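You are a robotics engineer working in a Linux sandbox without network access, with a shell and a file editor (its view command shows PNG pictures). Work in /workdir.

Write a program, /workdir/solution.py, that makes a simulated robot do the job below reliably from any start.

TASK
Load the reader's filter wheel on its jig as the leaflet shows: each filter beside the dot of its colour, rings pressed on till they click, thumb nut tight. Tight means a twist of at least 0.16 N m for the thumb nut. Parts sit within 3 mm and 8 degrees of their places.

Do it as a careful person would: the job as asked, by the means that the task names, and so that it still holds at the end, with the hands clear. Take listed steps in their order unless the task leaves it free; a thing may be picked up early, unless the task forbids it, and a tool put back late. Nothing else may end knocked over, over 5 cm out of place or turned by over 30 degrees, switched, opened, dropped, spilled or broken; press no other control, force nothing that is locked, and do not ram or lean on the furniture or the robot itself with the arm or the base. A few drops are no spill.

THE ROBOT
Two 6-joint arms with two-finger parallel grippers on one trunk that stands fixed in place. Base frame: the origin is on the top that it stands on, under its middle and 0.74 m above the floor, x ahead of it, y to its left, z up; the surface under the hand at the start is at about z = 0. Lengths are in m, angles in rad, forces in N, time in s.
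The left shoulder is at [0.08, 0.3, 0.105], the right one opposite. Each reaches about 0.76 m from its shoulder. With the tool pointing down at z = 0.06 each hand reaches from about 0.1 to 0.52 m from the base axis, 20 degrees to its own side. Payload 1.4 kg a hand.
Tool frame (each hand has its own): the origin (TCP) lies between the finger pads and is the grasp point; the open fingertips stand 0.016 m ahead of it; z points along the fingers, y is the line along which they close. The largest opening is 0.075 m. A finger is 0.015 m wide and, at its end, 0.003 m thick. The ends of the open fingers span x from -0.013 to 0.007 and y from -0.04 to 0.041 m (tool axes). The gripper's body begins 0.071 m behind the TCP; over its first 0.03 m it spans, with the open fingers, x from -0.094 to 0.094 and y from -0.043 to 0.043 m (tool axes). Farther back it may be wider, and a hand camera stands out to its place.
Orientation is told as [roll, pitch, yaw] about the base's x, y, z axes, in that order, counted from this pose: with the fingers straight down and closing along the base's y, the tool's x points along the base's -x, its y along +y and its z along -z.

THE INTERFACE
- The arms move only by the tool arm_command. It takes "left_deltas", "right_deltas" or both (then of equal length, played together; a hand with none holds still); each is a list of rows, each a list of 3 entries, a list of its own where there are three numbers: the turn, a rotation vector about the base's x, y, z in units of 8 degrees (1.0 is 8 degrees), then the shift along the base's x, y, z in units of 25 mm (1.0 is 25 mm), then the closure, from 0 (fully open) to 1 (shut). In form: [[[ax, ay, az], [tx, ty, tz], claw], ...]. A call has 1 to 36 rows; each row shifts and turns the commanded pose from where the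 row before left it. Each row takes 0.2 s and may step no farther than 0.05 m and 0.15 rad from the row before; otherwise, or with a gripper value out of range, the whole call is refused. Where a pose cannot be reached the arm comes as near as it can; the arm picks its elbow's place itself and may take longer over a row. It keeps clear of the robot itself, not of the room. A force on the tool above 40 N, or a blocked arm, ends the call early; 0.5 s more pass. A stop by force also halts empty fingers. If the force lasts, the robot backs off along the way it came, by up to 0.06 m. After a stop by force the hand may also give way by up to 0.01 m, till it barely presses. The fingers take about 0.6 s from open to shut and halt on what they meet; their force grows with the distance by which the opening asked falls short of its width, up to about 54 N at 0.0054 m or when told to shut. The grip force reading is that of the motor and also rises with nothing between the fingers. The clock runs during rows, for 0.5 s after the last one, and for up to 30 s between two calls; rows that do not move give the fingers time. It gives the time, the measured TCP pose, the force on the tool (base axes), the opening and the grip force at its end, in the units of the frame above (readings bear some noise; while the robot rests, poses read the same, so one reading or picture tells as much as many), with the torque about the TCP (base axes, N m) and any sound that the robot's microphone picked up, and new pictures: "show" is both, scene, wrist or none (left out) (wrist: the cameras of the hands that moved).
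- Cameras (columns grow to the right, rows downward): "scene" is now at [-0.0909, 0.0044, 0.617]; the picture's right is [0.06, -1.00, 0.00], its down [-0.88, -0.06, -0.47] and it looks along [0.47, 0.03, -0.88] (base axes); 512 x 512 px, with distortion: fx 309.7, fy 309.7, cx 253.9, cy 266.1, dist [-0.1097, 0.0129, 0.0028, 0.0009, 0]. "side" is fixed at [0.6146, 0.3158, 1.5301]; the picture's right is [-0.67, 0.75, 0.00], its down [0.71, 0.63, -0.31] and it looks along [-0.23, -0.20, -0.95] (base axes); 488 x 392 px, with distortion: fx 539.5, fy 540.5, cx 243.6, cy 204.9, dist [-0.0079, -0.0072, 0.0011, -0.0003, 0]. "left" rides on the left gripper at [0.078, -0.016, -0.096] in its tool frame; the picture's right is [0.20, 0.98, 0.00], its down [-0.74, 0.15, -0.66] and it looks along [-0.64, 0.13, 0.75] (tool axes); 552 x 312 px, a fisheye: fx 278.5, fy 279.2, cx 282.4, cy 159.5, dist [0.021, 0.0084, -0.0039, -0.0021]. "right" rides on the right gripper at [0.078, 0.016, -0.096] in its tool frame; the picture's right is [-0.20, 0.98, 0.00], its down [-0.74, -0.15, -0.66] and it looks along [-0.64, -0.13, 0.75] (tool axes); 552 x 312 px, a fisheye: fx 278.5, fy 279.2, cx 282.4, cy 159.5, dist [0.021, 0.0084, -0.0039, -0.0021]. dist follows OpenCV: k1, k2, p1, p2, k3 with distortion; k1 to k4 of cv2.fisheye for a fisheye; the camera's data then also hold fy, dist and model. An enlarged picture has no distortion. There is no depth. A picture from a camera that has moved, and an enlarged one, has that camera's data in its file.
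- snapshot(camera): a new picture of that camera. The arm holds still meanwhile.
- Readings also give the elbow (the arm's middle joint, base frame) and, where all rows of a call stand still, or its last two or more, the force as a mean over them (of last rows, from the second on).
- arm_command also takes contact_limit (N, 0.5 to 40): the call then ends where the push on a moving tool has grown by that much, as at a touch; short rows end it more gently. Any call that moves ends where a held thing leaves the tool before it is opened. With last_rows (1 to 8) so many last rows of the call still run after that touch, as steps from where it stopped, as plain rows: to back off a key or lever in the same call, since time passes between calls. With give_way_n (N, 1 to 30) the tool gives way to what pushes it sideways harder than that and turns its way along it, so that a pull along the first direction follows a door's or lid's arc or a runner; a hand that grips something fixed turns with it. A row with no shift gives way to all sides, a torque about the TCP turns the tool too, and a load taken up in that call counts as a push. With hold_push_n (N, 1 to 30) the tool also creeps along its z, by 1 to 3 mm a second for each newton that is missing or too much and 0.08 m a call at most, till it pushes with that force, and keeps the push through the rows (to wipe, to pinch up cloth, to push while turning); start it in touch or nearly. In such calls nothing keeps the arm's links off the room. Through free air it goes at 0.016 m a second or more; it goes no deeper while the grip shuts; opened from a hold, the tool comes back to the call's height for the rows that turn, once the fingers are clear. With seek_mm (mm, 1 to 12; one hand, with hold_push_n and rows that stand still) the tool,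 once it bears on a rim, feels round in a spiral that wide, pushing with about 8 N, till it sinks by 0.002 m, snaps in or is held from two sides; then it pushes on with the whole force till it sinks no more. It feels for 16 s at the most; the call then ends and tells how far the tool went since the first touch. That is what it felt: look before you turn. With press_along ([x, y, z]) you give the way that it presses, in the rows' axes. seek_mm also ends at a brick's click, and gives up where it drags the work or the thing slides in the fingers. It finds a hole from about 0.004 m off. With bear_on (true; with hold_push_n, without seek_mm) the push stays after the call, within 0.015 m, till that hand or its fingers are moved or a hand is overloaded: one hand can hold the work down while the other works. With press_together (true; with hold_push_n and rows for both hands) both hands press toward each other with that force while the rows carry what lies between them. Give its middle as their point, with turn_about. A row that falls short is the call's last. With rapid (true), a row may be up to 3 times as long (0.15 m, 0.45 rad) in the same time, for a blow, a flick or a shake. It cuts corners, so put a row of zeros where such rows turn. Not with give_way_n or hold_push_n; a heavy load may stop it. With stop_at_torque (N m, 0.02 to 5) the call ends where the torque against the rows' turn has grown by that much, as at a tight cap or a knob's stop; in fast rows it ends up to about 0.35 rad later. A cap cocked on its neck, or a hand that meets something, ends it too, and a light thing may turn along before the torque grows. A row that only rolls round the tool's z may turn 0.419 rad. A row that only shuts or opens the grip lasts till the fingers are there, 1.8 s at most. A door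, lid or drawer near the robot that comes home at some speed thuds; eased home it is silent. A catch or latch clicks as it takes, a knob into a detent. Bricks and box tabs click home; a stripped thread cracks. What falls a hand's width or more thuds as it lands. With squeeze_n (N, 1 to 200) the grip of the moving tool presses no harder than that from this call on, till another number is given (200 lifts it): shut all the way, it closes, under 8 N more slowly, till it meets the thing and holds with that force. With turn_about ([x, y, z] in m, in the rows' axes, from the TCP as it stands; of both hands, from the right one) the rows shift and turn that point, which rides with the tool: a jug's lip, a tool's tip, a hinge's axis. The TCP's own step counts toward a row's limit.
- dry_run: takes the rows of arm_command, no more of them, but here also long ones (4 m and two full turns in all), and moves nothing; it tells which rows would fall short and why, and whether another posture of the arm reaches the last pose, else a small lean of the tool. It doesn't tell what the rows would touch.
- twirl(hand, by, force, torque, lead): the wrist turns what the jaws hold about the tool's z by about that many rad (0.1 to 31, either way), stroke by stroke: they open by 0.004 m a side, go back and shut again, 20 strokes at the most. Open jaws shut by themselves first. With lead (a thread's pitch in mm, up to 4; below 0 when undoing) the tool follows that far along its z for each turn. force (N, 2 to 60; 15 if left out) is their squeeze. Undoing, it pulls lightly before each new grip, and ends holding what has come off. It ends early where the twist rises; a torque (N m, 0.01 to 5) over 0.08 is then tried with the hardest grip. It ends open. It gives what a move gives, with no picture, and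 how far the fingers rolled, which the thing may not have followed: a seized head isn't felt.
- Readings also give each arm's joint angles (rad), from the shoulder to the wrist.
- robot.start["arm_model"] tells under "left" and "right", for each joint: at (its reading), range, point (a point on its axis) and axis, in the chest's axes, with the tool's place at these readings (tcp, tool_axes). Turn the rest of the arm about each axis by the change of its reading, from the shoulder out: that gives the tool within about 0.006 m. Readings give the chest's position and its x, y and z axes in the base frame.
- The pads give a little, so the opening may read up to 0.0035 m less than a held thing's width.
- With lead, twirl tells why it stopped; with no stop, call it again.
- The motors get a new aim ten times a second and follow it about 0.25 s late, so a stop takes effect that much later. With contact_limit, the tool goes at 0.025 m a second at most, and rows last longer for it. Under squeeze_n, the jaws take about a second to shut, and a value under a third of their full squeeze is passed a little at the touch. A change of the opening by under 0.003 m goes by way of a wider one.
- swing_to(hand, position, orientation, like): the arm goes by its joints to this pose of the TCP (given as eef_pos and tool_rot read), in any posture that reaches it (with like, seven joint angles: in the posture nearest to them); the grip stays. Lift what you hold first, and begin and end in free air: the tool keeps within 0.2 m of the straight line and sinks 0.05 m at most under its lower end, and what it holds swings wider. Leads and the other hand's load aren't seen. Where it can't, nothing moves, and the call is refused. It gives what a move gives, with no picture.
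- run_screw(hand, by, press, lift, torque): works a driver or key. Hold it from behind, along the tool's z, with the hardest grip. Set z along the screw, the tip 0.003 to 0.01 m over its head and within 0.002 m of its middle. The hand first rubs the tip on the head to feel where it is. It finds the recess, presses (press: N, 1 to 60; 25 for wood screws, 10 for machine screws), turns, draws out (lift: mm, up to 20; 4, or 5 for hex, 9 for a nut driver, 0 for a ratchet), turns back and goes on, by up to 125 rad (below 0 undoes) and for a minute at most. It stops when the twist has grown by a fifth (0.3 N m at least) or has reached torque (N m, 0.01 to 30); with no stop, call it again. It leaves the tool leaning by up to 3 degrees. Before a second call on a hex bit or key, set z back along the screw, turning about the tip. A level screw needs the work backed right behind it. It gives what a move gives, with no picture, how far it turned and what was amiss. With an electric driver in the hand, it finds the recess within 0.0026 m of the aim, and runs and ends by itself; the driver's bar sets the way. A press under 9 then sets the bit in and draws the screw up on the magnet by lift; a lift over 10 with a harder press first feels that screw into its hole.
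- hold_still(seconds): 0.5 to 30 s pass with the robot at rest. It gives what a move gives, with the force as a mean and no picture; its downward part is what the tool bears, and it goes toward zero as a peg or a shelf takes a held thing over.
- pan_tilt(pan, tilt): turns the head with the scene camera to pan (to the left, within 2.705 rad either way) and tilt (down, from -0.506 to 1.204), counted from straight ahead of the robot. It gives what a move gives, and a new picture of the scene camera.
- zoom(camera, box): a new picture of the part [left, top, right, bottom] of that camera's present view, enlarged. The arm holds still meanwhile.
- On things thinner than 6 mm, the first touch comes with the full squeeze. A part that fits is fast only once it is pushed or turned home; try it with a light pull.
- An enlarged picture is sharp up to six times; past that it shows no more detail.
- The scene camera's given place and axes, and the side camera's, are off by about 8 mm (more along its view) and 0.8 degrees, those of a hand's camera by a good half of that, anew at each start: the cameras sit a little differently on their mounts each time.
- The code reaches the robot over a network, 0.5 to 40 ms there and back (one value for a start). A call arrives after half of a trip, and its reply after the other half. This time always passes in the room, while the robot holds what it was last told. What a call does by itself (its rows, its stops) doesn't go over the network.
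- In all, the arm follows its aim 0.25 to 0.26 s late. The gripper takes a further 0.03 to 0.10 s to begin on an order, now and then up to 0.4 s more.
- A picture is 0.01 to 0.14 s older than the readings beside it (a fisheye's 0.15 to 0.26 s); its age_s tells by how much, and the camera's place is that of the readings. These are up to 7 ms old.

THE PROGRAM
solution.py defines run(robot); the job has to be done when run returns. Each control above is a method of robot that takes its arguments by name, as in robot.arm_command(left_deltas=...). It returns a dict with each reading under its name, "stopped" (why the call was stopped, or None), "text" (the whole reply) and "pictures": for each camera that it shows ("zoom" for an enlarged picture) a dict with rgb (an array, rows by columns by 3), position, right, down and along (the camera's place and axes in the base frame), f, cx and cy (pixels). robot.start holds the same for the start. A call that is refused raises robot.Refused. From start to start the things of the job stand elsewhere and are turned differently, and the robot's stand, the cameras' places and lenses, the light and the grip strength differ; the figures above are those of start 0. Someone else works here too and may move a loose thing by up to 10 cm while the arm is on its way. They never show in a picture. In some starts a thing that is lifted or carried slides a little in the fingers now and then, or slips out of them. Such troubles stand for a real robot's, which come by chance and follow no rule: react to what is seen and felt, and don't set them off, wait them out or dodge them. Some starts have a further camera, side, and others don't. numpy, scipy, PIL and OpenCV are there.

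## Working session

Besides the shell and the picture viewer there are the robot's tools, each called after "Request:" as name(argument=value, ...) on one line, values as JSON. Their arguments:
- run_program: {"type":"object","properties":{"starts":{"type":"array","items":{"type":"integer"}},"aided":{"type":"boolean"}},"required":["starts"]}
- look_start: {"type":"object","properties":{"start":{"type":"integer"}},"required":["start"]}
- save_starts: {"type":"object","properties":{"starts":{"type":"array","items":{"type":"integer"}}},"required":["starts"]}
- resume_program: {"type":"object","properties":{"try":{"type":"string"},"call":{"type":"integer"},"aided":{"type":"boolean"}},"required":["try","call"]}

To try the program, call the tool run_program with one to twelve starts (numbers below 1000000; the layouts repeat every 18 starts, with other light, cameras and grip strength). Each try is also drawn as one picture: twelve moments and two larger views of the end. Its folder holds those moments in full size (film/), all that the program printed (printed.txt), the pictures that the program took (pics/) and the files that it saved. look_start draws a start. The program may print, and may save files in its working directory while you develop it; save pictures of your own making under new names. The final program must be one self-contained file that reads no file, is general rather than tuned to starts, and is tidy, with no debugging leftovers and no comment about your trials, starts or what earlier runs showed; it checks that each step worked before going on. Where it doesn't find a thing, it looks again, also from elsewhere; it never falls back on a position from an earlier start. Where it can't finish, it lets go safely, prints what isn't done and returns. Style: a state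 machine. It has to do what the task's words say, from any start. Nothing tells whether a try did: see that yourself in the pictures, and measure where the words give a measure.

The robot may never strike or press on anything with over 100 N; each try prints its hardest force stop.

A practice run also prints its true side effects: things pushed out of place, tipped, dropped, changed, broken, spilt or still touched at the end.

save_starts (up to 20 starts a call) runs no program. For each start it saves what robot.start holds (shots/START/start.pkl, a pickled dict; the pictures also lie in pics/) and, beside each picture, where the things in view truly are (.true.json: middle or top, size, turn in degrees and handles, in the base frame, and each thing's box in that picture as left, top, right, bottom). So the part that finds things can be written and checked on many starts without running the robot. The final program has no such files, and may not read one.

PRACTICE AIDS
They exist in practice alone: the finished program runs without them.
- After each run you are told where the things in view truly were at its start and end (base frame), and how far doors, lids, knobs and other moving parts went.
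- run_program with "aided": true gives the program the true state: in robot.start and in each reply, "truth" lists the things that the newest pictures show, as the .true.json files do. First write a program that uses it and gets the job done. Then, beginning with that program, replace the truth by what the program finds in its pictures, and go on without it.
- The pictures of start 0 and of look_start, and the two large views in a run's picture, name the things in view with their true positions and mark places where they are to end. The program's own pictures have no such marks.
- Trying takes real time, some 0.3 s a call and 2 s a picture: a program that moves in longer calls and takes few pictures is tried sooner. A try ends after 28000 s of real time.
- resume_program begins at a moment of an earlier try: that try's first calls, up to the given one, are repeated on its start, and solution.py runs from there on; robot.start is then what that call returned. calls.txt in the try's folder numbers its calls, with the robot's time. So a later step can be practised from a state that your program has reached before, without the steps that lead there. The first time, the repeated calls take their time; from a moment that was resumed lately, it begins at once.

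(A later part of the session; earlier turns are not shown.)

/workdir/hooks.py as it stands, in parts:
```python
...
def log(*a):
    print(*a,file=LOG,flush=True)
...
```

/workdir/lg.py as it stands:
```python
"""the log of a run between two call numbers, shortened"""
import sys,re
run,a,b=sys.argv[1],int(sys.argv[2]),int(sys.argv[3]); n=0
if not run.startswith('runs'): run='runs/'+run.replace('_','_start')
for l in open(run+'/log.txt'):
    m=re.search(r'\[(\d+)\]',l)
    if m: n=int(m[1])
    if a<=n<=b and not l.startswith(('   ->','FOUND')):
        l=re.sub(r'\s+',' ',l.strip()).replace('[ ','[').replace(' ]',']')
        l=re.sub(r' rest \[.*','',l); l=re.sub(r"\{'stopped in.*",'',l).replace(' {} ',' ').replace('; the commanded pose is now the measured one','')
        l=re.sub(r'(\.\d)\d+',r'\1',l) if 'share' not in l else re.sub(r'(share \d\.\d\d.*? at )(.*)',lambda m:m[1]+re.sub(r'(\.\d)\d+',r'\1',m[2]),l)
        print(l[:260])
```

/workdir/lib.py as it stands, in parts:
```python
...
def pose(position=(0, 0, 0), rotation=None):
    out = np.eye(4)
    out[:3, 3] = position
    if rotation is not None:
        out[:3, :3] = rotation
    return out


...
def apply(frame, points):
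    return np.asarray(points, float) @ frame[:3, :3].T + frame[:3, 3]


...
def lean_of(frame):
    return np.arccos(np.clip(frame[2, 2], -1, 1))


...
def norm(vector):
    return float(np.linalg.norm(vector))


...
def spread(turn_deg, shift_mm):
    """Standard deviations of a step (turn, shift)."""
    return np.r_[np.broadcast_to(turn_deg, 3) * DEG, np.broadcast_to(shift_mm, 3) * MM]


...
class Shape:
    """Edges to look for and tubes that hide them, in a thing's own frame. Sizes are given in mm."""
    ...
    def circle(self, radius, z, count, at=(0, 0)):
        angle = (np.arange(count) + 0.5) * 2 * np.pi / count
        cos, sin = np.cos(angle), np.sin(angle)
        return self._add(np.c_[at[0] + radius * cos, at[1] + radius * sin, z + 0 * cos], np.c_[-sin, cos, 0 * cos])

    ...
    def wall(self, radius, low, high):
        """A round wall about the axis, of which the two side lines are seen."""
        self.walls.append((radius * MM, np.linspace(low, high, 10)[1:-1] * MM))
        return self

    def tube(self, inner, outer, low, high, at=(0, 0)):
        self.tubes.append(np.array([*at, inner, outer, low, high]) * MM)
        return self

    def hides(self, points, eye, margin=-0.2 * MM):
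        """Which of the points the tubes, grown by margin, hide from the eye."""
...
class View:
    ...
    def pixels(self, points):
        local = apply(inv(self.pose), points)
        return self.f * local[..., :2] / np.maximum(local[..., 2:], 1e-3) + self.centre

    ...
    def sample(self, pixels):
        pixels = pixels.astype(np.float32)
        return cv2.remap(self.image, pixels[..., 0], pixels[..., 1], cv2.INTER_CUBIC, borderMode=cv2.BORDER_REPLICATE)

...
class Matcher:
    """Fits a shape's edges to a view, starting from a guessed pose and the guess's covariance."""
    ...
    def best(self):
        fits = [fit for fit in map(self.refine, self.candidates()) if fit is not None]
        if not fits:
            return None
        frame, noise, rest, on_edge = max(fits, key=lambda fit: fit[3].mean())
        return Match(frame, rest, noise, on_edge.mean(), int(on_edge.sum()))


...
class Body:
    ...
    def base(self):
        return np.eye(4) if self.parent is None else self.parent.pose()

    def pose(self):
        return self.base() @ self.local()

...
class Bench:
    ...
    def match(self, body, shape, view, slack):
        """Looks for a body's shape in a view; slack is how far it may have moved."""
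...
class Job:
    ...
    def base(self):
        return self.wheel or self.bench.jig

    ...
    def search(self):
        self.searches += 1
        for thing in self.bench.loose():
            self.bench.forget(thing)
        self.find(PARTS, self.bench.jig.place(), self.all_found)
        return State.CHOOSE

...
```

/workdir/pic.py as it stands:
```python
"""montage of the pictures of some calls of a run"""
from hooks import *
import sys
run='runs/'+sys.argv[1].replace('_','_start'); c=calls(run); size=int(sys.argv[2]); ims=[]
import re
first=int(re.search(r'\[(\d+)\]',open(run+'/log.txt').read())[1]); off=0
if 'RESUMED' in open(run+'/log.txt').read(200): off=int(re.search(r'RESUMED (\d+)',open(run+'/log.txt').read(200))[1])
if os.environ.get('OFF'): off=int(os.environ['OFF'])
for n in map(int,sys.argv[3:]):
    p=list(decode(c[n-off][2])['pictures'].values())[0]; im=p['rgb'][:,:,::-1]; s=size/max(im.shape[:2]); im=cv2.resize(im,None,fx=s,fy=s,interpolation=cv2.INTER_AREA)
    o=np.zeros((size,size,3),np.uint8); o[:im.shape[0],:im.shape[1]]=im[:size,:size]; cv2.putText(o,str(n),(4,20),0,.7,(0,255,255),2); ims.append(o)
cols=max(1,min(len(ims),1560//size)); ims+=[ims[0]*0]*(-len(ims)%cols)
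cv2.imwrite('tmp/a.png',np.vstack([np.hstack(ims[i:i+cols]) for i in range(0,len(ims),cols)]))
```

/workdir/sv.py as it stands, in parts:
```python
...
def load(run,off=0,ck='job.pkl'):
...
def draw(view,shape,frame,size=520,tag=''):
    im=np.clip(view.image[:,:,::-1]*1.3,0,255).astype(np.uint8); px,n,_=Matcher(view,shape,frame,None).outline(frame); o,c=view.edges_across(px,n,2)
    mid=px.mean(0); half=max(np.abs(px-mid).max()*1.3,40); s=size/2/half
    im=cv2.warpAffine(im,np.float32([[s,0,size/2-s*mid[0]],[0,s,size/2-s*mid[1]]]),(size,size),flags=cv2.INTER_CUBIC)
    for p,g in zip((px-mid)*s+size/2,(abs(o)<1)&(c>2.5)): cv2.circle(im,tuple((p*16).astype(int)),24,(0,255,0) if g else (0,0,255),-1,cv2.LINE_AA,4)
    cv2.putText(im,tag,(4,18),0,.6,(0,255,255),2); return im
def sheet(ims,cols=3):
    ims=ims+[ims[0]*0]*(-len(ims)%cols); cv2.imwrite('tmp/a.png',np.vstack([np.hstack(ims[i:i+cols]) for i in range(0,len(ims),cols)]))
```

```bash
cd /workdir && python3 lg.py 037_12 158 200
```

```text
[158] match wheel share 0.78 n 148 at [385.8 17.9 14.8] d [-0.0 0.1 0.1] [-0.8 0.7 0.0]
[158] match filter share 0.97 n 121 at [431.1 43.1 18.2] d [0.0 -0.2 0.0] [-0.7 0.1 0.6]
OFFSET [-0.2 0.2 0.1]
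=== [158] CHOOSE
PLAN yellow filter at pocket 5 <- yellow filter [176.0 -314.7 -0.0] right cost 2.5 tilt 16 pick -30 put 50 cpu 1.7
=== [158] APPROACH yellow filter at pocket 5
[159] t=363.2 right rows 34 at [155.0 -300.9 95.8] yaw -30 lean 15.8 open 38.1 lag 0.9 0.3 F [-0.2 -0.1 1.2] M [-0.0, 0.0, -0.0]
[160] match filter share 0.89 n 144 at [178.0 -315.1 -3.2] d [0. 0.2 0.7] [2.0 -0.4 -3.2]
[160] match filter share 0.89 n 144 at [176.8 -315.1 -1.0] d [-0.0 0.2 -0.0] [0.6 -0.4 -0.9]
[161] t=367.0 right rows 14 at [171.0 -312.7 55.1] yaw -30 lean 16.1 open 38.1 lag 2.0 0.2 F [0.3 -0.6 0.5] M [0.0, 0.0, 0.0]
[162] match filter share 0.85 n 137 at [178.9 -314.2 0.7] d [-0.1 -0.5 -0.5] [2.6 0.5 0.8]
=== [162] GRIP yellow filter at pocket 5
[163] t=368.0 right rows 6 at [171.4 -312.4 52.7] yaw -30 lean 16.0 open 38.1 lag 0.0 0.0 F [0.2 -1. 0.9] M [0.0, 0.0, 0.0] {'right hand out of reach, approached as far as the arm can': "row 1 (row 1: the arm would meet the robot's body; short by 0.0 m and 0.0
=== [163] RECOVER yellow filter at pocket 5
[164] t=368.9 right rows 2 at [171.4 -312.4 52.7] yaw -30 lean 16.0 open 38.1 lag 0.0 0.0 F [-0.5 -1.6 1.2] M [-0.0, 0.0, 0.0]
[165] t=370.9 right rows 7 at [163.5 -305.7 91.5] yaw -30 lean 16.1 open 38.1 lag 2.3 0.5 F [0.7 -0.8 -1.5] M [0.0, -0.0, 0.0]
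=== [165] SEARCH
[166] t=377.2 right rows 28 at [-2.8 -663. 209.3] yaw -100 lean 29.9 open 38.1 lag 1.6 0.1 F [0.3 2.2 -1.6] M [0.0, 0.0, -0.0]
[167] match ring share 0.96 n 188 at [334.8 -117.9 -1.7] d [-0.1 -0.1 -0.] [1.5 -0.3 -1.7]
[167] match ring share 0.98 n 191 at [452.8 -98.6 -0.8] d [0.1 -0.1 -0.] [0.6 -0.0 -0.8]
[167] match nut share 0.99 n 132 at [467.1 201.5 -0.8] d [-0.1 -0.0 0.] [1.9 1.1 -0.8]
[170] match ring share 0.93 n 181 at [370.9 -275.9 -0.7] d [-0.1 -0.1 -0.] [0.6 -0.4 -0.7]
[170] match ring share 0.99 n 193 at [405.7 -186.7 -1.0] d [-0.1 -0.1 0.] [0.5 -0.2 -1.0]
[170] match ring share 0.95 n 185 at [470.8 -201.5 -1.0] d [-0.1 0.0 0.] [0.5 -0. -1.0]
[170] match ring share 0.98 n 191 at [556.9 -276.2 -0.4] d [-0.2 -0.2 -0.] [0.6 -0.7 -0.4]
[171] match filter share 0.85 n 139 at [177.2 -315.6 -1.7] d [-0.2 -0. -0.] [1.0 -1.1 -1.7]
[171] match nut share 0.48 n 62 at [168.6 -306.1 0.3] d [-0.1 -0.0 -0.] [-0.6 0.4 0.3]
[173] match cover share 0.78 n 180 at [596.5 334.0 0.3] d [0.1 -1.0 -0.] [-0.6 -1.4 0.3]
[173] match filter share 0.43 n 70 at [595.0 333.5 0.8] d [-0.1 0.1 0.] [0.8 0.0 0.8]
=== [174] CHOOSE
PLAN yellow filter at pocket 5 <- yellow filter [176.3 -314.9 -0.0] right cost 2.4 tilt -26 pick 60 put 160 cpu 1.8
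=== [174] APPROACH yellow filter at pocket 5
[176] t=396.5 right rows 52 at [194.7 -283.3 97.6] yaw 62 lean 18.4 open 38.1 lag 1.9 0.1 F [0.4 1.9 1.2] M [0.0, 0.0, 0.0]
[177] match filter share 0.93 n 146 at [177.0 -316.1 -1.4] d [0.2 0.0 0.9] [0.7 -1.2 -1.4]
[177] match filter share 0.92 n 144 at [176.6 -315.2 -0.7] d [0.1 0.1 0.5] [0.1 -0.1 -0.6]
[178] t=400.0 right rows 13 at [178.5 -311.3 55.7] yaw 60 lean 25.8 open 38.1 lag 1.1 0.2 F [-0.2 -0.8 0.7] M [0.0, 0.0, 0.0]
[179] match filter share 0.70 n 109 at [177.5 -314.4 0.4] d [0.2 -0.0 -0.3] [1. 0.8 0.5]
=== [179] GRIP yellow filter at pocket 5
[180] t=401.9 right rows 6 at [179.0 -311.7 28.4] yaw 60 lean 25.8 open 38.1 lag 1.6 0.2 F [0. 0.1 1.4] M [-0.0, 0.0, -0.0]
[181] t=403.1 right rows 2 at [178.9 -311.6 27.8] yaw 60 lean 25.8 open 23.1 lag 0.6 0.1 F [0.1 -0.3 1.8] M [0.0, -0.0, -0.0]
[182] t=404.8 right rows 6 at [178.8 -311.9 54.4] yaw 60 lean 25.7 open 23.1 lag 1.5 0.2 F [-0.5 -0.1 -0.2] M [-0.0, 0.0, -0.0]
[183] match filter share 0.73 n 75 at [176.7 -315.5 28.1] d [0.2 -0.1 -0.0] [-0.0 0.0 1.6]
=== [183] CARRY yellow filter at pocket 5
[184] t=412.6 right rows 34 at [382.7 70.5 74.5] yaw 160 lean 26.0 open 23.1 lag 0.6 0.3 F [-1.1 -2.4 -0.7] M [0.0, 0.0, 0.0]
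=== [184] ALIGN yellow filter at pocket 5
[185] match filter share 0.91 n 89 at [387.4 68.2 46.8] d [-0.8 0.2 0.5] [-0.0 -0.1 -0.6]
[185] match wheel share 0.79 n 222 at [386.1 16.5 13.8] d [0.5 0.0 0.1] [-0.5 -0.5 -0.9]
OFF True [0.9 -0. 30.3] lean 0.7 held [-8.0 -0.0 26.1]
[186] t=415.8 right rows 11 at [384.0 70.1 55.7] yaw 160 lean 25.9 open 23.1 lag 1.0 0.2 F [1.3 1.9 0.1] M [-0.0, 0.0, 0.0]
[187] match filter share 0.87 n 77 at [385.3 70.1 28.2] d [4.3 9.2 -0.8] [-2.5 1.5 -0.5]
[187] match wheel share 0.78 n 183 at [387.3 17.2 14.4] d [0.2 -0.0 0.1] [0.5 0.1 -0.3]
OFF True [-2.0 0.8 11.] lean 9.3 held [-10.6 -0.5 25.0]
[188] t=419.2 right rows 12 at [380.6 72.6 54.6] yaw 160 lean 34.9 open 23.1 lag 2.4 0.2 F [0.4 -0.6 0.7] M [-0.0, 0.0, -0.0]
[189] match filter share 0.95 n 82 at [385.8 71. 26.4] d [1.1 1.1 -0.5] [-0.1 0.1 -1.4]
[189] match wheel share 0.83 n 178 at [387.2 16.4 14.6] d [0.1 0.1 0.0] [0.2 -0.6 -0.0]
OFF True [-1.4 2.3 10.2] lean 0.4 held [-10.6 -0.5 25.0]
[190] t=422.1 right rows 10 at [381.4 71.1 55.8] yaw 160 lean 35.0 open 23.1 lag 0.4 0.2 F [0.5 0.8 1.6] M [-0.0, 0.0, 0.0]
[191] match filter share 0.82 n 71 at [386.6 69.5 27.2] d [1.1 1.3 -0.4] [-0.2 0.2 -1.9]
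[191] match wheel share 0.84 n 187 at [387.0 17.3 14.5] d [0.1 -0. 0.0] [0.0 0.3 -0.2]
OFF True [-0.3 0.0 11.6] lean 0.3 held [-10.6 -0.5 25.0]
OFFSET [-0.3 0.0 11.6]
=== [191] INSERT yellow filter at pocket 5
[192] t=424.4 right rows 7 at [383.8 69.9 47.9] yaw 160 lean 35.7 open 23.1 lag 4.6 0.6 F [0.2 1.6 3.2] M [0.0, 0.0, 0.0]
[193] match filter share 0.96 n 80 at [389.7 67.9 19.8] d [-0.1 0.0 0.1] [0.2 -0.1 -1.5]
[193] match wheel share 0.28 n 59 at [387.4 16.6 14.8] d [-0.0 -0.0 -0.0] [0.4 -0.3 0.1]
[193] match wheel share 0.73 n 145 at [388.8 15.3 13.9] d [0.4 0.1 -0.4] [1.8 -1.6 -0.8]
OFF True [0.1 0.8 4.1] lean 0.7 held [-10.6 -0.5 25.0]
[194] t=426.6 right rows 5 at [383.0 71.5 53.9] yaw 160 lean 35.9 open 23.1 lag 2.1 0.1 F [-1.7 0.3 -1.9] M [0.0, -0.0, -0.0]
OFFSET [1.5 0.5 9.7]
=== [194] ALIGN yellow filter at pocket 5
[195] match filter share 0.88 n 78 at [388.3 69.7 25.6] d [1.1 2.0 -0.3] [-0.3 0.1 -1.7]
[195] match wheel share 0.74 n 162 at [387.3 17.0 15.5] d [0.0 -0.2 -0.0] [0.3 0.0 0.7]
OFF True [1.2 0.5 9.1] lean 0.6 held [-10.7 -0.5 25.0]
[196] t=429.5 right rows 10 at [382.4 70.8 56.5] yaw 160 lean 35.5 open 23.1 lag 0.9 0.4 F [0.7 1.9 1.1] M [0.0, 0.0, 0.0]
[197] match filter share 0.91 n 81 at [387.6 69.2 29.] d [1.1 2. -0.3] [-0.3 0.1 -0.9]
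[197] match wheel share 0.83 n 181 at [385.2 18.5 14.7] d [0.1 0.0 0.2] [-1.7 1.5 -0.0]
OFF True [2.6 -1.4 12.1] lean 0.4 held [-10.7 -0.5 25.0]
[198] t=432.2 right rows 9 at [383.6 71.1 57.1] yaw 160 lean 35.1 open 23.1 lag 2.1 0.1 F [-0.2 -0.5 0.8] M [-0.0, -0.0, 0.0]
[199] match filter share 0.96 n 86 at [388.4 69.5 29.1] d [1.1 2.1 -0.3] [-0.3 0.1 -1.3]
[199] match wheel share 0.80 n 179 at [386.7 16.7 14.5] d [-0.0 -0.0 0.0] [-0.3 -0.2 -0.2]
OFF True [1.9 0.5 13.0] lean 0.4 held [-10.6 -0.5 25.0]
[200] t=434.9 right rows 9 at [383.3 71.3 56.5] yaw 160 lean 35.1 open 23.1 lag 1.7 0.3 F [0.6 -0.9 0.2] M [-0.0, -0.0, 0.0]
```

```bash
cd /workdir && python3 lg.py 037_12 200 212; python3 lg.py 037_12 271 300
```

```text
[200] t=434.9 right rows 9 at [383.3 71.3 56.5] yaw 160 lean 35.1 open 23.1 lag 1.7 0.3 F [0.6 -0.9 0.2] M [-0.0, -0.0, 0.0]
[201] match filter share 0.94 n 84 at [388.3 69.5 28.3] d [0.5 1.9 0.0] [-0.2 0.0 -1.5]
[201] match wheel share 0.80 n 180 at [387.1 17.1 14.6] d [-0.0 -0.0 0.0] [0.0 0.1 -0.1]
OFF True [1.3 0.3 12.3] lean 0.5 held [-10.6 -0.5 25.0]
[202] t=437.7 right rows 9 at [382.7 70.7 56.6] yaw 160 lean 35.0 open 23.1 lag 1.2 0.1 F [-0.2 0. 0.3] M [-0.0, 0.0, 0.0]
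[203] match filter share 0.97 n 77 at [388.6 69.1 28.6] d [1.2 -1.2 -1.0] [0.5 0.2 -1.3]
[203] match wheel share 0.85 n 189 at [387.2 16.7 14.6] d [0.0 0.0 -0.0] [0.2 -0.2 -0.1]
OFF True [0.6 0.1 12.3] lean 0.3 held [-10.6 -0.5 25.0]
OFFSET [0.6 0.1 12.3]
=== [203] INSERT yellow filter at pocket 5
[204] t=439.9 right rows 7 at [383.3 69.7 47.8] yaw 160 lean 36.3 open 23.1 lag 4.9 1.3 F [-0.6 0.8 4.3] M [-0.0, 0.0, 0.0]
[205] match filter share 0.89 n 77 at [389.2 67.6 19.8] d [0.1 0.6 0.0] [0.0 -0.1 -1.4]
[205] match wheel share 0.73 n 150 at [388.3 15.3 14.6] d [0.0 0.1 -0.1] [1.3 -1.6 -0.1]
OFF True [0.5 0.3 3.7] lean 1.1 held [-10.6 -0.5 25.0]
OFFSET [0.5 0.3 3.7]
=== [205] RELEASE yellow filter at pocket 5
[206] t=441.8 right rows 2 at [381.1 72.1 48.3] yaw 160 lean 36.5 open 31.4 lag 5.1 1.4 F [0.1 0.2 0.6] M [0.0, -0.0, -0.0]
[207] t=443.6 right rows 6 at [380.1 71.9 75.6] yaw 160 lean 36.5 open 31.4 lag 2.7 0.2 F [0.8 -0.2 -1.1] M [0.0, 0.0, 0.0]
[208] match wheel share 0.75 n 169 at [385.7 18.2 15.4] d [0.1 -0.0 0.1] [-1.2 1.2 0.6]
[208] match filter share 0.44 n 60 at [388. 68.4 18.2] d [1.1 -1.6 0.3] [0.7 -0.5 0.5]
[208] match filter share 0.51 n 65 at [388.1 68.3 18.5] d [1.1 -2.2 -0.8] [0.9 -0.6 0.8]
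[209] t=445.5 right rows 5 at [382. 70.3 88.6] yaw 160 lean 36.5 open 31.4 lag 1.5 0.1 F [-0.8 0.7 -0.3] M [-0.0, -0.0, 0.0]
[210] match wheel share 0.81 n 174 at [387.4 16.5 15.0] d [0.1 -0.0 -0.0] [0.4 -0.4 0.2]
[210] match filter share 0.48 n 62 at [387.7 68.3 20.9] d [1.2 -2.1 0.0] [0.5 -0.6 3.2]
[210] match filter share 0.54 n 75 at [382.2 71.8 18.3] d [-0.2 0.0 0.0] [-4.9 2.8 0.6]
OFFSET [0.1 -0.2 0.6]
=== [210] CHOOSE
PLAN ring at pocket 1 <- ring [404.7 -186.7 -0.0] right cost 0.7 tilt 8 pick 20 put 50 cpu 10.7
=== [210] APPROACH ring at pocket 1
[212] t=465.3 right rows 37 at [392.8 -192.6 91.9] yaw 20 lean 7.9 open 52.0 lag 1.6 0.5 F [2.3 -0.2 -0.1] M [0.0, 0.0, 0.0]
[271] match wheel share 0.82 n 106 at [386.3 18.2 14.6] d [-0.1 0.1 0.0] [-0.8 1.1 -0.1]
[271] match ring share 0.86 n 131 at [432.3 -8.9 22.6] d [0.0 -0.3 0.0] [0.1 0.0 0.0]
OFFSET [0.0 0.0 0.0]
=== [271] CHOOSE
PLAN ring at pocket 5 <- ring [452.6 -98.6 -0.0] right cost 1.0 tilt 20 pick 50 put 50 cpu 4.9
=== [271] APPROACH ring at pocket 5
[272] t=586.7 right rows 21 at [432.7 -121.8 88.7] yaw 50 lean 19.6 open 51.8 lag 2.9 0.4 F [2.1 0.5 0.3] M [-0.0, 0.0, 0.0]
[273] match ring share 0.93 n 178 at [452.0 -95.4 0.3] d [0.0 -0.0 -0.0] [-0.6 3.2 0.4]
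[273] match ring share 0.93 n 178 at [452.6 -98.2 -0.1] d [-0.1 -0.0 0.0] [0.1 0.2 -0.1]
[274] t=590.2 right rows 12 at [450.2 -101.5 49.4] yaw 50 lean 20.2 open 51.8 lag 1.1 0.3 F [0.1 -0.4 1.2] M [-0.0, 0.0, 0.0]
[275] match ring share 0.76 n 145 at [452.4 -98.2 0.2] d [-0.0 0.2 -0.0] [-0.1 0.2 0.1]
=== [275] GRIP ring at pocket 5
[276] t=592.5 right rows 6 at [449.5 -101.3 21.5] yaw 50 lean 20.0 open 51.8 lag 0.8 0.3 F [-2.4 -0.7 -0.3] M [0.0, -0.0, 0.0]
[277] t=594.2 right rows 2 at [449.0 -100.4 21.6] yaw 50 lean 20.0 open 37.9 lag 0.5 0.2 F [2.1 0.1 2.2] M [0.0, 0.0, 0.0]
[278] t=595.9 right rows 6 at [446.7 -100.4 47.2] yaw 50 lean 20.0 open 37.9 lag 3.3 0.1 F [-0.7 0. -1.] M [0.0, -0.0, 0.0]
[279] match ring share 0.52 n 77 at [449.3 -97.3 26.1] d [-0.1 -0.2 0.1] [0.1 0.2 0.5]
[279] match ring share 0.53 n 78 at [449.3 -97.3 26.1] d [-0.1 -0.2 0.1] [0.1 0.2 0.5]
=== [279] CARRY ring at pocket 5
[280] t=601.7 right rows 22 at [385.5 66.8 73.2] yaw 50 lean 19.4 open 37.9 lag 1.5 0.4 F [2. 3.1 0.5] M [0.0, 0.0, -0.0]
=== [280] ALIGN ring at pocket 5
[281] match ring share 0.79 n 114 at [388.1 68.9 52.5] d [-0.2 1.4 -0.6] [-0.5 -0.3 0.5]
[281] match wheel share 0.78 n 116 at [387.3 16.8 14.3] d [-0.0 0.1 -0.0] [-0.0 -0.2 -0.4]
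OFF True [1.0 0.4 29.8] lean 0.6 held [3.3 -0.0 21.2]
[282] t=604.7 right rows 10 at [385.2 65.8 59.1] yaw 50 lean 19.5 open 37.9 lag 0.6 0.2 F [2.5 3.6 -0.2] M [0.0, 0.0, 0.0]
[283] match ring share 0.79 n 115 at [387.5 68.8 38.0] d [-0.0 0.2 -0.0] [-0.2 -0.1 0.1]
[283] match wheel share 0.86 n 106 at [387.7 16.9 14.8] d [-0.0 -0.0 -0.2] [0.3 -0.1 0.1]
OFF True [-0.2 0.0 15.2] lean 0.5 held [3.3 -0.0 21.2]
OFFSET [-0.2 0.0 15.2]
=== [283] INSERT ring at pocket 5
[284] t=606.9 right rows 6 at [384.7 66.3 51.1] yaw 50 lean 19.6 open 37.9 lag 0.8 0.1 F [1.6 2.2 0.3] M [0.0, 0.0, -0.0]
[285] t=608.4 right rows 5 at [385.5 65.1 46.0] yaw 50 lean 19.7 open 37.9 lag 2.6 0.1 F [2.1 1.3 3.8] M [-0.0, 0.0, 0.0]
[286] match ring share 0.80 n 111 at [387.5 68.1 25.2] d [0.2 1.1 -0.7] [-0.4 -0.2 0.3]
[286] match wheel share 0.83 n 69 at [387.9 16.4 14.2] d [-0. -0.2 -0.1] [0.6 -0.6 -0.4]
OFF True [-0.1 -0.1 2.6] lean 0.5 held [3.3 -0.0 21.2]
OFFSET [-0.1 -0.1 2.6]
=== [286] PRESS ring at pocket 5
[287] t=610.9 right rows 8 {'hold_push_n': 8, 'press_along': [0, 0, -1]} at [384.2 66.4 44.7] yaw 50 lean 19.8 open 37.9 lag 0.0 0.0 F [1.5 1.6 8.8] M [-0.0, 0.0, -0.0]
[288] t=613.0 right rows 8 {'hold_push_n': 16, 'press_along': [0, 0, -1]} at [384.0 65.9 42.5] yaw 50 lean 20.2 open 37.6 lag 0.0 0.0 F [-0.9 -0.6 17.2] M [-0.0, -0.0, -0.0]
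[289] t=615.2 right rows 8 {'hold_push_n': 24, 'press_along': [0, 0, -1]} at [383.8 65.9 40.7] yaw 50 lean 20.5 open 37.6 lag 0.0 0.0 F [-3. -2.8 25.] M [-0.0, -0.0, -0.0]
[290] t=617.1 right rows 7 at [383.3 67.4 45.6] yaw 50 lean 19.9 open 37.6 lag 14.1 0.6 F [-3.8 -3.7 1.4] M [0.0, 0.0, 0.0]
=== [290] ALIGN ring at pocket 5
[291] match ring share 0.82 n 111 at [385.5 70.5 24.7] d [0.1 1.1 -0.6] [-0.3 -0.1 0.3]
[291] match wheel share 0.77 n 72 at [386.3 18.6 13.7] d [0.0 -0.2 0.0] [-0.9 1.5 -1.0]
OFF True [-0.5 0.1 2.6] lean 0.4 held [3.3 -0.0 21.2]
[292] t=620.1 right rows 10 at [386.5 65.4 49.8] yaw 50 lean 19.3 open 37.6 lag 9.8 0.5 F [3.2 3.8 0.5] M [-0.0, 0.0, 0.0]
[293] match ring share 0.77 n 112 at [388.1 68.7 28.8] d [-0.1 0.2 -0.1] [-0.2 -0.2 0.1]
[293] match wheel share 0.88 n 79 at [387.6 16.8 15.1] d [0.0 -0.0 -0.2] [0.3 -0.2 0.4]
OFF True [0.4 0.1 5.7] lean 0.8 held [3.3 -0.0 21.2]
[294] t=623.2 right rows 10 at [384.5 65.8 52.9] yaw 50 lean 19.5 open 37.6 lag 6.8 0.3 F [-1.2 -0.7 -1.6] M [0.0, 0.0, 0.0]
[295] match ring share 0.73 n 105 at [386.5 68.5 32.2] d [0.1 1.2 -0.7] [-0.5 -0.3 0.4]
[295] match wheel share 0.89 n 97 at [386.9 17.4 15.0] d [0.0 -0.0 -0.0] [-0.4 0.3 0.3]
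OFF True [-0.1 -0.5 8.9] lean 0.6 held [3.3 -0.0 21.2]
[296] t=626.1 right rows 10 at [386.4 66.4 56.7] yaw 50 lean 19.4 open 37.6 lag 3.2 0.3 F [0.3 0.6 -0.1] M [0.0, 0.0, 0.0]
[297] match ring share 0.77 n 111 at [388.5 69.5 35.7] d [-0.0 0.2 -0.0] [-0.1 -0.1 0.1]
[297] match wheel share 0.84 n 110 at [386.7 17.5 14.6] d [-0.0 -0.0 -0.0] [-0.5 0.4 -0.0]
OFF True [1.7 0.1 13.0] lean 0.6 held [3.3 -0.0 21.2]
[298] t=628.9 right rows 9 at [385.9 67.5 57.6] yaw 50 lean 19.4 open 37.6 lag 2.7 0.4 F [2.4 1.6 0.5] M [0.0, 0.0, 0.0]
[299] match ring share 0.74 n 108 at [387.9 70.6 36.6] d [-0.1 0.2 -0.0] [-0.1 -0.1 0.1]
[299] match wheel share 0.88 n 111 at [387.2 17.3 14.9] d [-0.0 0.0 -0.0] [-0.0 0.2 0.2]
OFF True [0.7 1.4 13.7] lean 0.6 held [3.3 -0.0 21.2]
OFFSET [0.7 1.4 13.7]
=== [299] INSERT ring at pocket 5
[300] t=631.1 right rows 6 at [386.0 66.0 47.7] yaw 50 lean 19.3 open 37.6 lag 2.2 0.4 F [0.4 0.6 0.3] M [-0.0, 0.0, -0.0]
```

```bash
cd /workdir && python3 pic.py 037_12 520 203 205 208 210 281 283
```

```text
(no output)
```

View /workdir/tmp/a.png

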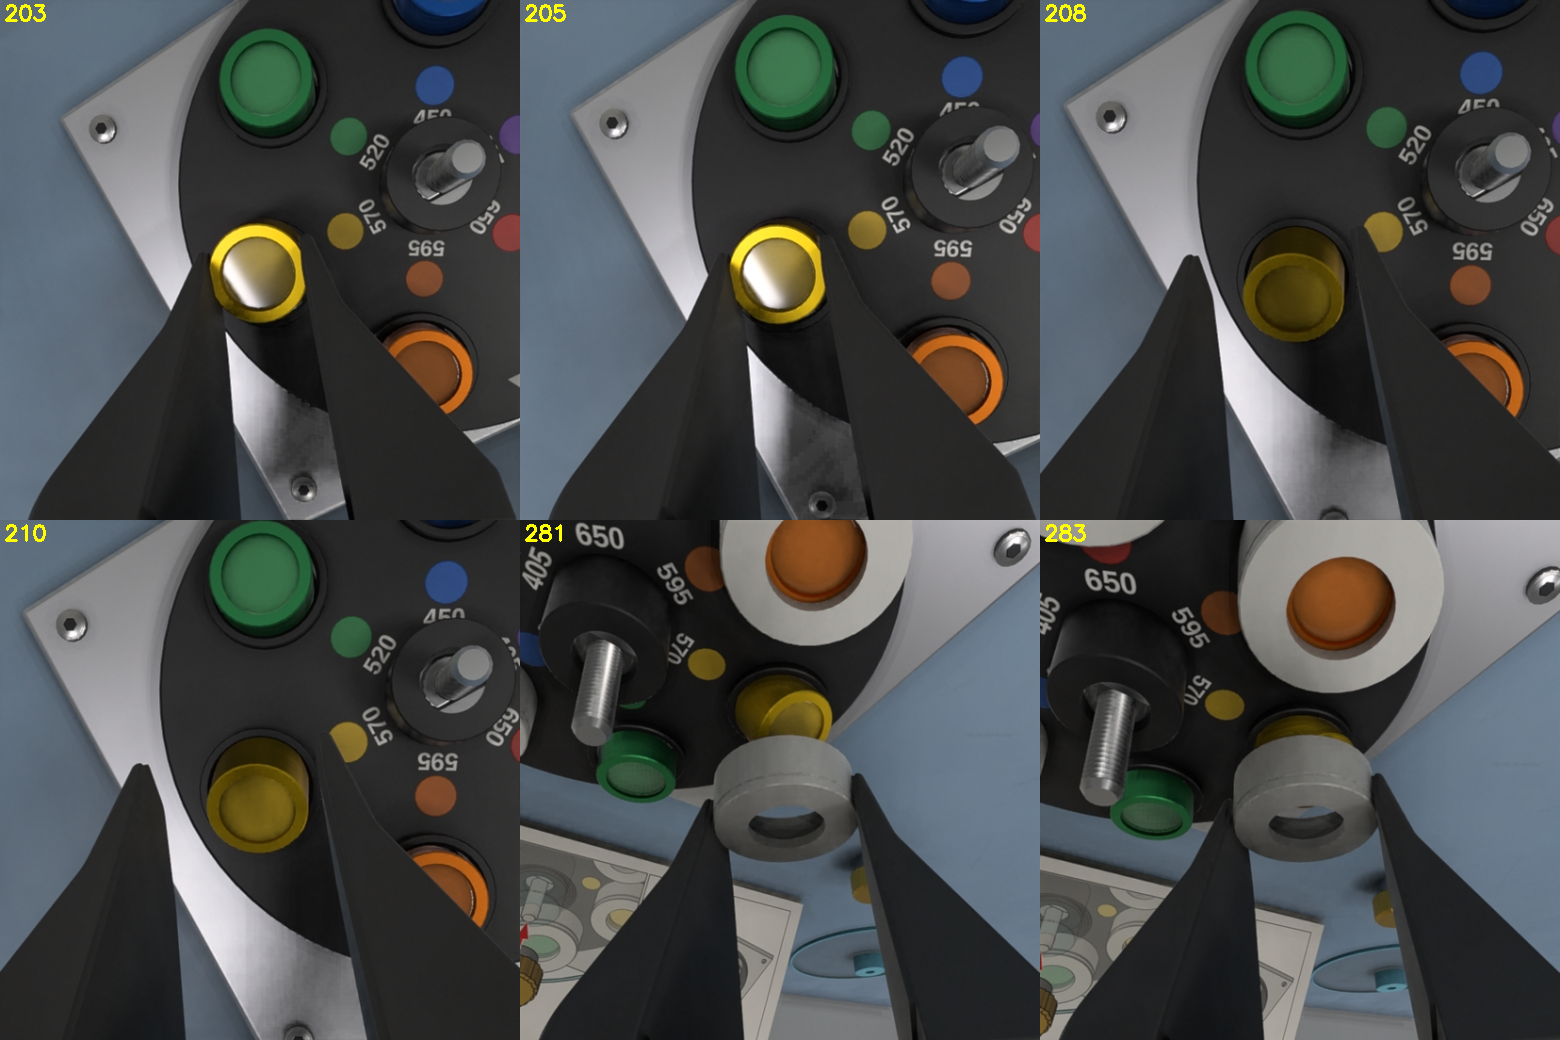

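```bash
cd /workdir && cat > rs.py <<'E'
"""statistics of insertions and releases"""
import sys,re,collections,numpy as np
np.set_printoptions(precision=2,suppress=True,linewidth=200)
Z=collections.defaultdict(list); S=collections.defaultdict(list); L=[]; LAG=collections.defaultdict(list); SP=collections.defaultdict(list)
for run in sys.argv[1:]:
    st=kind=None
    for l in open(run+'/log.txt'):
        m=re.match(r'=== \[(\d+)\] (\w+) ?(.*)',l)
        if m: st=m[2]; kind=next((k for k in('wheel','filter','ring','cover','nut') if k in m[3]),None); first=True; n=m[1]; continue
        if st=='INSERT' and l.startswith('  OFFSET'): Z[kind].append((float(re.findall(r'-?\d+\.?\d*',l)[2]),run[-9:],n))
        m=re.search(r'match (\w+) share (\S+) n (\d+)',l)
        if m and st=='RELEASE' and m[1]==kind and first: S[kind].append((float(m[2]),run[-9:],n)); first=False
        m=re.search(r'lag (\S+) (\S+)',l)
        if m and st in('APPROACH','CARRY','CHOOSE','SEARCH','SURVEY','FINISH','TURN_NUT','GRIP'): LAG[st].append((float(m[1]),float(m[2])))
for k in Z: v=np.array([x[0] for x in Z[k]]); print('z',k,len(v),np.percentile(v,[0,10,50,90,100]),sorted(Z[k])[-4:] if k!='ring' else '')
for k in S: v=np.array([x[0] for x in S[k]]); print('share',k,len(v),np.percentile(v,[0,10,50,90,100]),sorted(S[k])[:5])
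for k in LAG: print('lag',k,np.percentile(LAG[k],[50,99,100],axis=0).T)
E
python3 rs.py runs/037_start* runs/032_start* 2>&1 | cut -c1-300; python3 pic.py 035_6 520 238 240 242 232 234 236
```

```text
z wheel 15 [0.31 0.53 1.03 1.36 2.58] [(1.33, '37_start2', '53'), (1.35, '7_start13', '49'), (1.36, '32_start2', '51'), (2.58, '32_start6', '48')]
z filter 91 [-0.8  -0.5   0.04  0.96  9.71] [(2.06, '37_start9', '178'), (2.57, '32_start6', '98'), (3.78, '7_start12', '203'), (9.71, '7_start12', '191')]
z ring 117 [-0.89 -0.36  0.64  1.78  2.63] 
z cover 12 [-0.71 -0.55  0.44  1.17  1.91] [(0.79, '7_start16', '317'), (0.93, '7_start14', '310'), (1.2, '37_start1', '306'), (1.91, '32_start7', '323')]
share wheel 15 [0.7  0.7  0.75 0.84 0.88] [(0.7, '32_start4', '53'), (0.7, '7_start15', '51'), (0.7, '7_start16', '49'), (0.73, '32_start1', '51'), (0.74, '32_start5', '53')]
share filter 90 [0.44 0.87 0.94 0.97 0.98] [(0.44, '7_start12', '205'), (0.78, '7_start15', '91'), (0.79, '37_start9', '180'), (0.8, '7_start11', '107'), (0.83, '32_start7', '111')]
share ring 85 [0.76 0.85 0.89 0.95 0.99] [(0.76, '32_start4', '294'), (0.83, '37_start1', '286'), (0.84, '32_start5', '251'), (0.84, '32_start6', '190'), (0.84, '32_start7', '240')]
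share cover 12 [0.9  0.92 0.94 0.97 0.97] [(0.9, '37_start9', '330'), (0.92, '32_start5', '321'), (0.93, '37_start1', '310'), (0.93, '37_start2', '347'), (0.93, '7_start13', '313')]
lag SURVEY [[1.2  2.97 3.3 ]
 [0.2  0.4  0.4 ]]
lag APPROACH [[1.1  3.09 5.1 ]
 [0.2  0.5  0.6 ]]
lag GRIP [[1.  3.4 4.8]
 [0.2 0.5 0.9]]
lag CARRY [[1.   2.9  4.5 ]
 [0.2  0.76 0.8 ]]
lag TURN_NUT [[1.1  3.73 4.4 ]
 [0.3  2.8  3.1 ]]
lag FINISH [[1.2  2.81 3.1 ]
 [0.4  1.42 1.5 ]]
lag SEARCH [[1.2  1.89 1.9 ]
 [0.2  0.56 0.6 ]]
```

View /workdir/tmp/a.png

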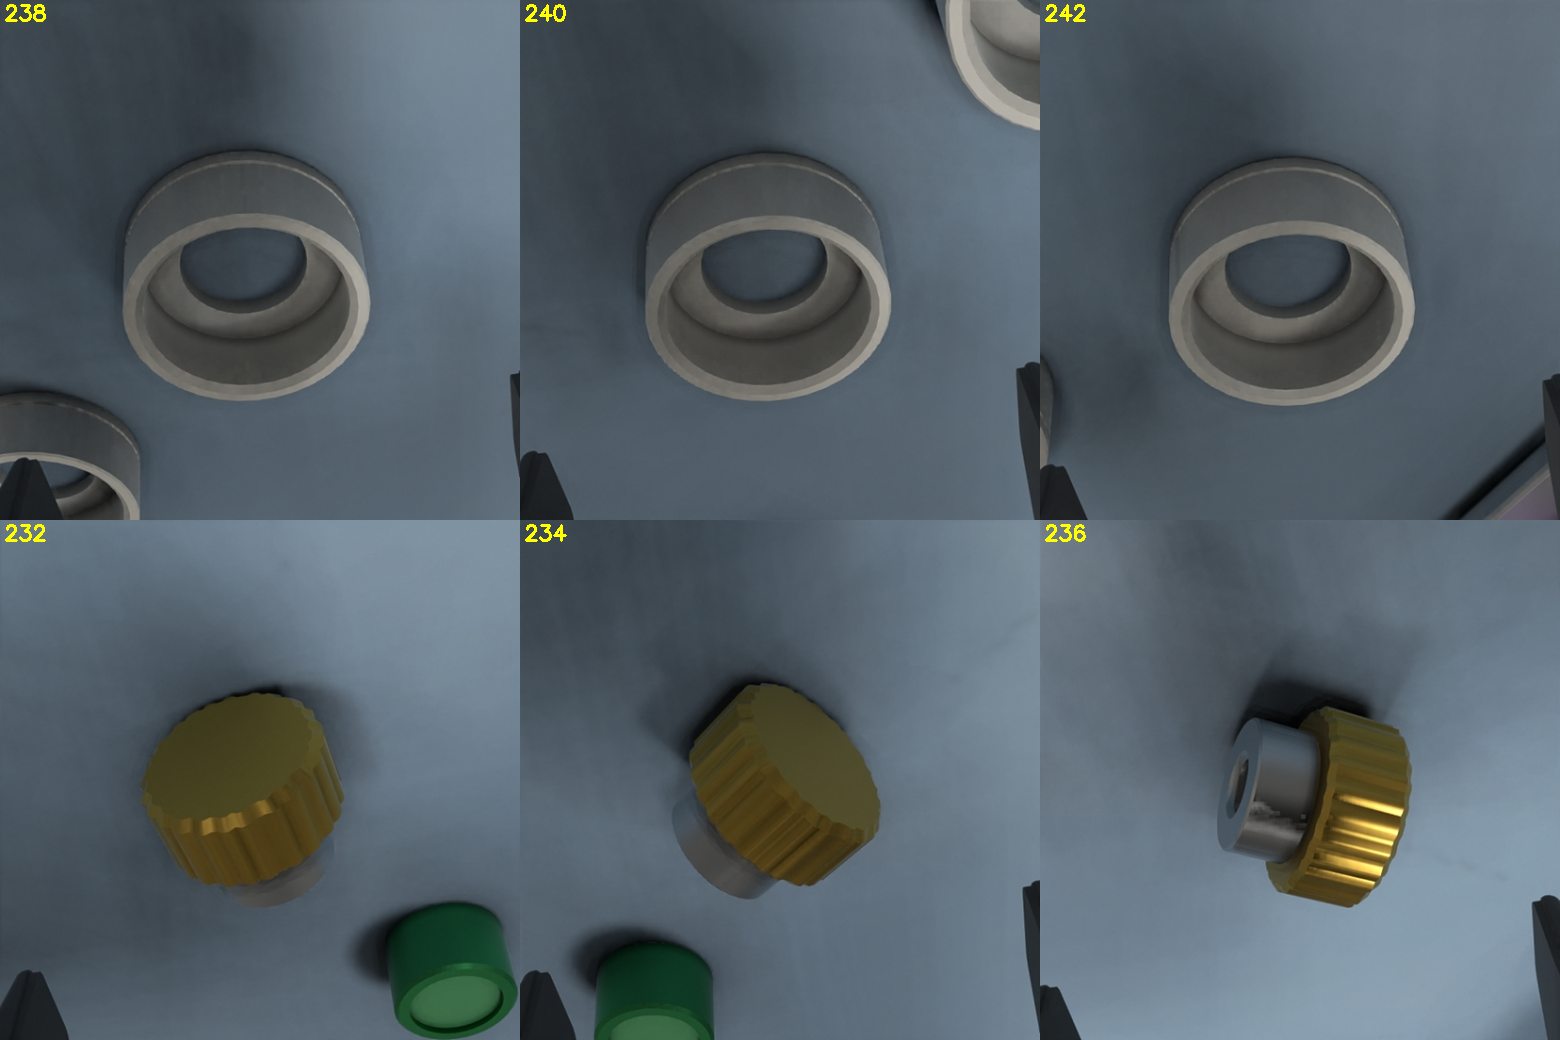

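```bash
cd /workdir && cat > geo.py <<'E'
from sv import *
job,view=load('035_6',211); b=job.bench
def fit(v,shape,frame,turn=3,shift=6):
    v.pose=v.camera.pose(); m=Matcher(v,shape,frame,np.diag(spread((turn,turn,turn),shift)**2)).best()
    for _ in range(2): m=Matcher(v,shape,m.pose,np.diag(spread(turn,2)**2)).best()
    return m
flip=lambda p,h: pose((*p,h),rot((np.pi,0,0)))
outer=Shape().circle(19.5,15,80).circle(19.5,.5,80).circle(10.5,15,56).wall(19.5,.5,15).tube(10.5,19.5,12.5,15).tube(16,19.5,.5,15)
fits=[]
for n,p in ((238,(.181,-.117)),(240,(.246,-.118)),(242,(.342,-.14))):
    v=view(n); m=fit(v,outer,flip(p,.015)); print(n,m.share,m.pose[:3,3]*1e3,lean_of(m.pose)/DEG); fits.append((v,m.pose))
def resp(fits,base,r,z):
    s=Shape().circle(r,z,60); s.tubes=base.tubes; tot=[]
    for v,f in fits:
        pts=apply(f,s.points); eye=apply(inv(f),v.pose[:3,3]); keep=~base.hides(s.points,eye,-.8*MM)
        px=v.pixels(pts); t=v.pixels(apply(f,s.points+s.tangents*1e-4))-px; nrm=t[:,::-1]*(-1,1)/np.linalg.norm(t,axis=1,keepdims=True)
        g=np.linalg.norm(v.sample((px+.7*nrm)[None])[0]-v.sample((px-.7*nrm)[None])[0],axis=1)
        tot+=list(np.minimum(g[keep],8))
    return np.mean(tot) if len(tot)>20 else 0
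from scipy.ndimage import maximum_filter
def peaks(fits,base,R,Z,top=10):
    A=np.array([[resp(fits,base,r,z) for z in Z] for r in R]); P=(A==maximum_filter(A,5))
    for a,i,j in sorted(((A[i,j],i,j) for i,j in zip(*np.nonzero(P))),reverse=True)[:top]: print('  r %.2f z %.2f  %.2f'%(R[i],Z[j],a))
if __name__=='__main__':
    peaks(fits,outer,np.arange(9,20.6,.15),np.arange(-1,16.5,.2),12)
E
python3 geo.py
```

```text
  [0] match fingers share 0.81 n 133 at [ 183.39 -118.62   15.82] d [ 0.11 -0.23 -0.  ] [ 2.39 -1.62  0.82] rest [ 0.  0. -0.]
  [0] match fingers share 0.81 n 133 at [ 183.39 -118.62   15.82] d [ 0. -0.  0.] [ 0.  0. -0.] rest [ 0.  0. -0.]
  [0] match fingers share 0.81 n 133 at [ 183.39 -118.62   15.81] d [0. 0. 0.] [ 0.  0. -0.] rest [ 0.  0. -0.]
238 0.806060606060606 [ 183.39 -118.62   15.81] 179.74680309150932
  [0] match fingers share 0.83 n 136 at [ 248.   -119.19   15.9 ] d [ 0.07 -0.18  0.  ] [ 2.   -1.19  0.9 ] rest [ 0.  0. -0.]
  [0] match fingers share 0.82 n 135 at [ 248.   -119.19   15.91] d [-0. -0. -0.] [-0. -0.  0.] rest [-0. -0.  0.]
  [0] match fingers share 0.84 n 137 at [ 248.   -119.19   15.9 ] d [0. 0. 0.] [ 0.  0. -0.] rest [ 0.  0. -0.]
240 0.8353658536585366 [ 248.   -119.19   15.9 ] 179.8101609888366
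  [0] match fingers share 0.86 n 143 at [ 344.55 -140.64   15.94] d [ 0.08 -0.26 -0.  ] [ 2.55 -0.64  0.94] rest [ 0.  0. -0.]
  [0] match fingers share 0.86 n 143 at [ 344.55 -140.64   15.94] d [-0.  0. -0.] [-0. -0.  0.] rest [-0. -0.  0.]
  [0] match fingers share 0.86 n 143 at [ 344.55 -140.64   15.94] d [0. 0. 0.] [ 0.  0. -0.] rest [ 0.  0. -0.]
242 0.8614457831325302 [ 344.55 -140.64   15.94] 179.73299674942677
  r 19.50 z 0.60  8.00
  r 19.50 z 0.40  8.00
  r 19.35 z 0.60  8.00
  r 18.60 z 14.40  8.00
  r 18.45 z 14.60  8.00
  r 10.65 z 12.60  8.00
  r 10.50 z 12.80  8.00
  r 10.50 z 12.60  8.00
  r 10.50 z 12.40  8.00
  r 10.35 z 12.60  8.00
  r 10.35 z 12.40  8.00
  r 17.40 z 16.20  7.91
```

```bash
cd /workdir && sed -i 's/tot+=list(np.minimum(g\[keep\],8))/tot+=list(np.sqrt(g[keep]))/' geo.py && cat >> geo.py <<'E'
    print('lip'); peaks(fits,outer,np.arange(15,19,.1),np.arange(-.5,3,.1),4)
    print('floor'); peaks(fits,outer,np.arange(14.5,17.5,.1),np.arange(10,14,.1),3)
    print('hole'); peaks(fits,outer,np.arange(9.5,11.5,.1),np.arange(11,16,.1),3)
    sheet([draw(v,outer,f) for v,f in fits])
E
python3 geo.py | grep -v match
```

```text
238 0.806060606060606 [ 183.39 -118.62   15.81] 179.74680309150932
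240 0.8353658536585366 [ 248.   -119.19   15.9 ] 179.8101609888366
242 0.8614457831325302 [ 344.55 -140.64   15.94] 179.73299674942677
  r 10.50 z 12.60  6.47
  r 19.50 z 0.40  6.40
  r 16.35 z 1.40  5.72
  r 19.50 z 13.00  4.79
  r 17.55 z -0.00  4.73
  r 18.60 z 14.40  4.51
  r 19.65 z 11.80  4.08
  r 18.15 z -1.00  3.98
  r 19.50 z 15.00  3.82
  r 17.40 z 16.20  3.79
  r 18.60 z 16.40  3.69
  r 18.75 z 1.60  3.64
lip
  r 16.40 z 1.30  5.92
  r 16.80 z 1.80  5.06
  r 17.50 z -0.00  4.66
  r 18.90 z -0.20  3.43
floor
  r 16.40 z 12.60  3.65
  r 16.60 z 11.70  2.78
  r 16.00 z 10.40  2.70
hole
  r 10.50 z 12.60  6.47
  r 11.30 z 13.60  4.12
  r 10.00 z 15.70  2.88
```

```bash
cd /workdir && cat > geo2.py <<'E'
from geo import *
nut=Shape().circle(14.8,22.6,64).circle(14.8,10.8,64).circle(10.5,.4,40).circle(4.3,0,20).wall(14.8,10.8,22.6).wall(10.5,.4,10.5).tube(0,14.8,10.8,22.6).tube(0,10.5,.4,11)
hooks.log=lambda *a:None
fits=[]
for n in (232,234,236):
    v=view(n); v.pose=v.camera.pose(); best=None
    for az in range(0,360,20):
        for lean in (60,75):
            R=rot(UP*az*DEG)@rot((0,lean*DEG,0)); f=pose(np.array([.153,-.006,.015])-R@(0,0,.015),R)
            m=Matcher(v,nut,f,np.diag(spread(6,4)**2)).best()
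            if m and (best is None or m.share>best.share): best=m
    m=best; print(n,m.share,apply(m.pose,(0,0,.015))*1e3,lean_of(m.pose)/DEG,np.arctan2(m.pose[1,2],m.pose[0,2])/DEG); fits.append((v,m.pose))
for nm,R,Z in (('top',(13,16),(21,25)),('under',(13,16),(9,13)),('neck',(9,12),(-2,2)),('hole',(3,6),(-1,2)),('joint',(9,12),(8,12))):
    print(nm); peaks(fits,nut,np.arange(*R,.1),np.arange(*Z,.1),3)
sheet([draw(v,nut,f) for v,f in fits])
E
python3 geo2.py | grep -v match
```

```text
238 0.806060606060606 [ 183.39 -118.62   15.81] 179.74680309150932
240 0.8353658536585366 [ 248.   -119.19   15.9 ] 179.8101609888366
242 0.8614457831325302 [ 344.55 -140.64   15.94] 179.73299674942677
232 0.6176470588235294 [149.84  -7.88  16.24] 90.01101548657759 -162.1988458283137
234 0.6285714285714286 [150.23  -8.62  17.22] 89.34243524550287 -162.59757866979024
236 0.4797687861271676 [148.84  -7.67  16.85] 87.44786386092197 -159.8523477795908
top
  r 14.80 z 22.60  3.77
  r 13.30 z 23.90  3.64
  r 14.90 z 21.00  2.33
under
  r 15.00 z 11.30  3.56
  r 14.50 z 10.30  3.41
  r 13.80 z 9.30  2.93
neck
  r 10.50 z 0.40  3.31
  r 9.40 z -0.70  3.16
  r 9.50 z 1.10  2.40
hole
  r 4.00 z 0.50  5.75
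  r 5.10 z 0.20  3.89
  r 3.50 z -0.80  3.27
joint
  r 10.00 z 11.60  3.82
  r 10.30 z 11.50  3.72
  r 10.60 z 11.40  3.71
```

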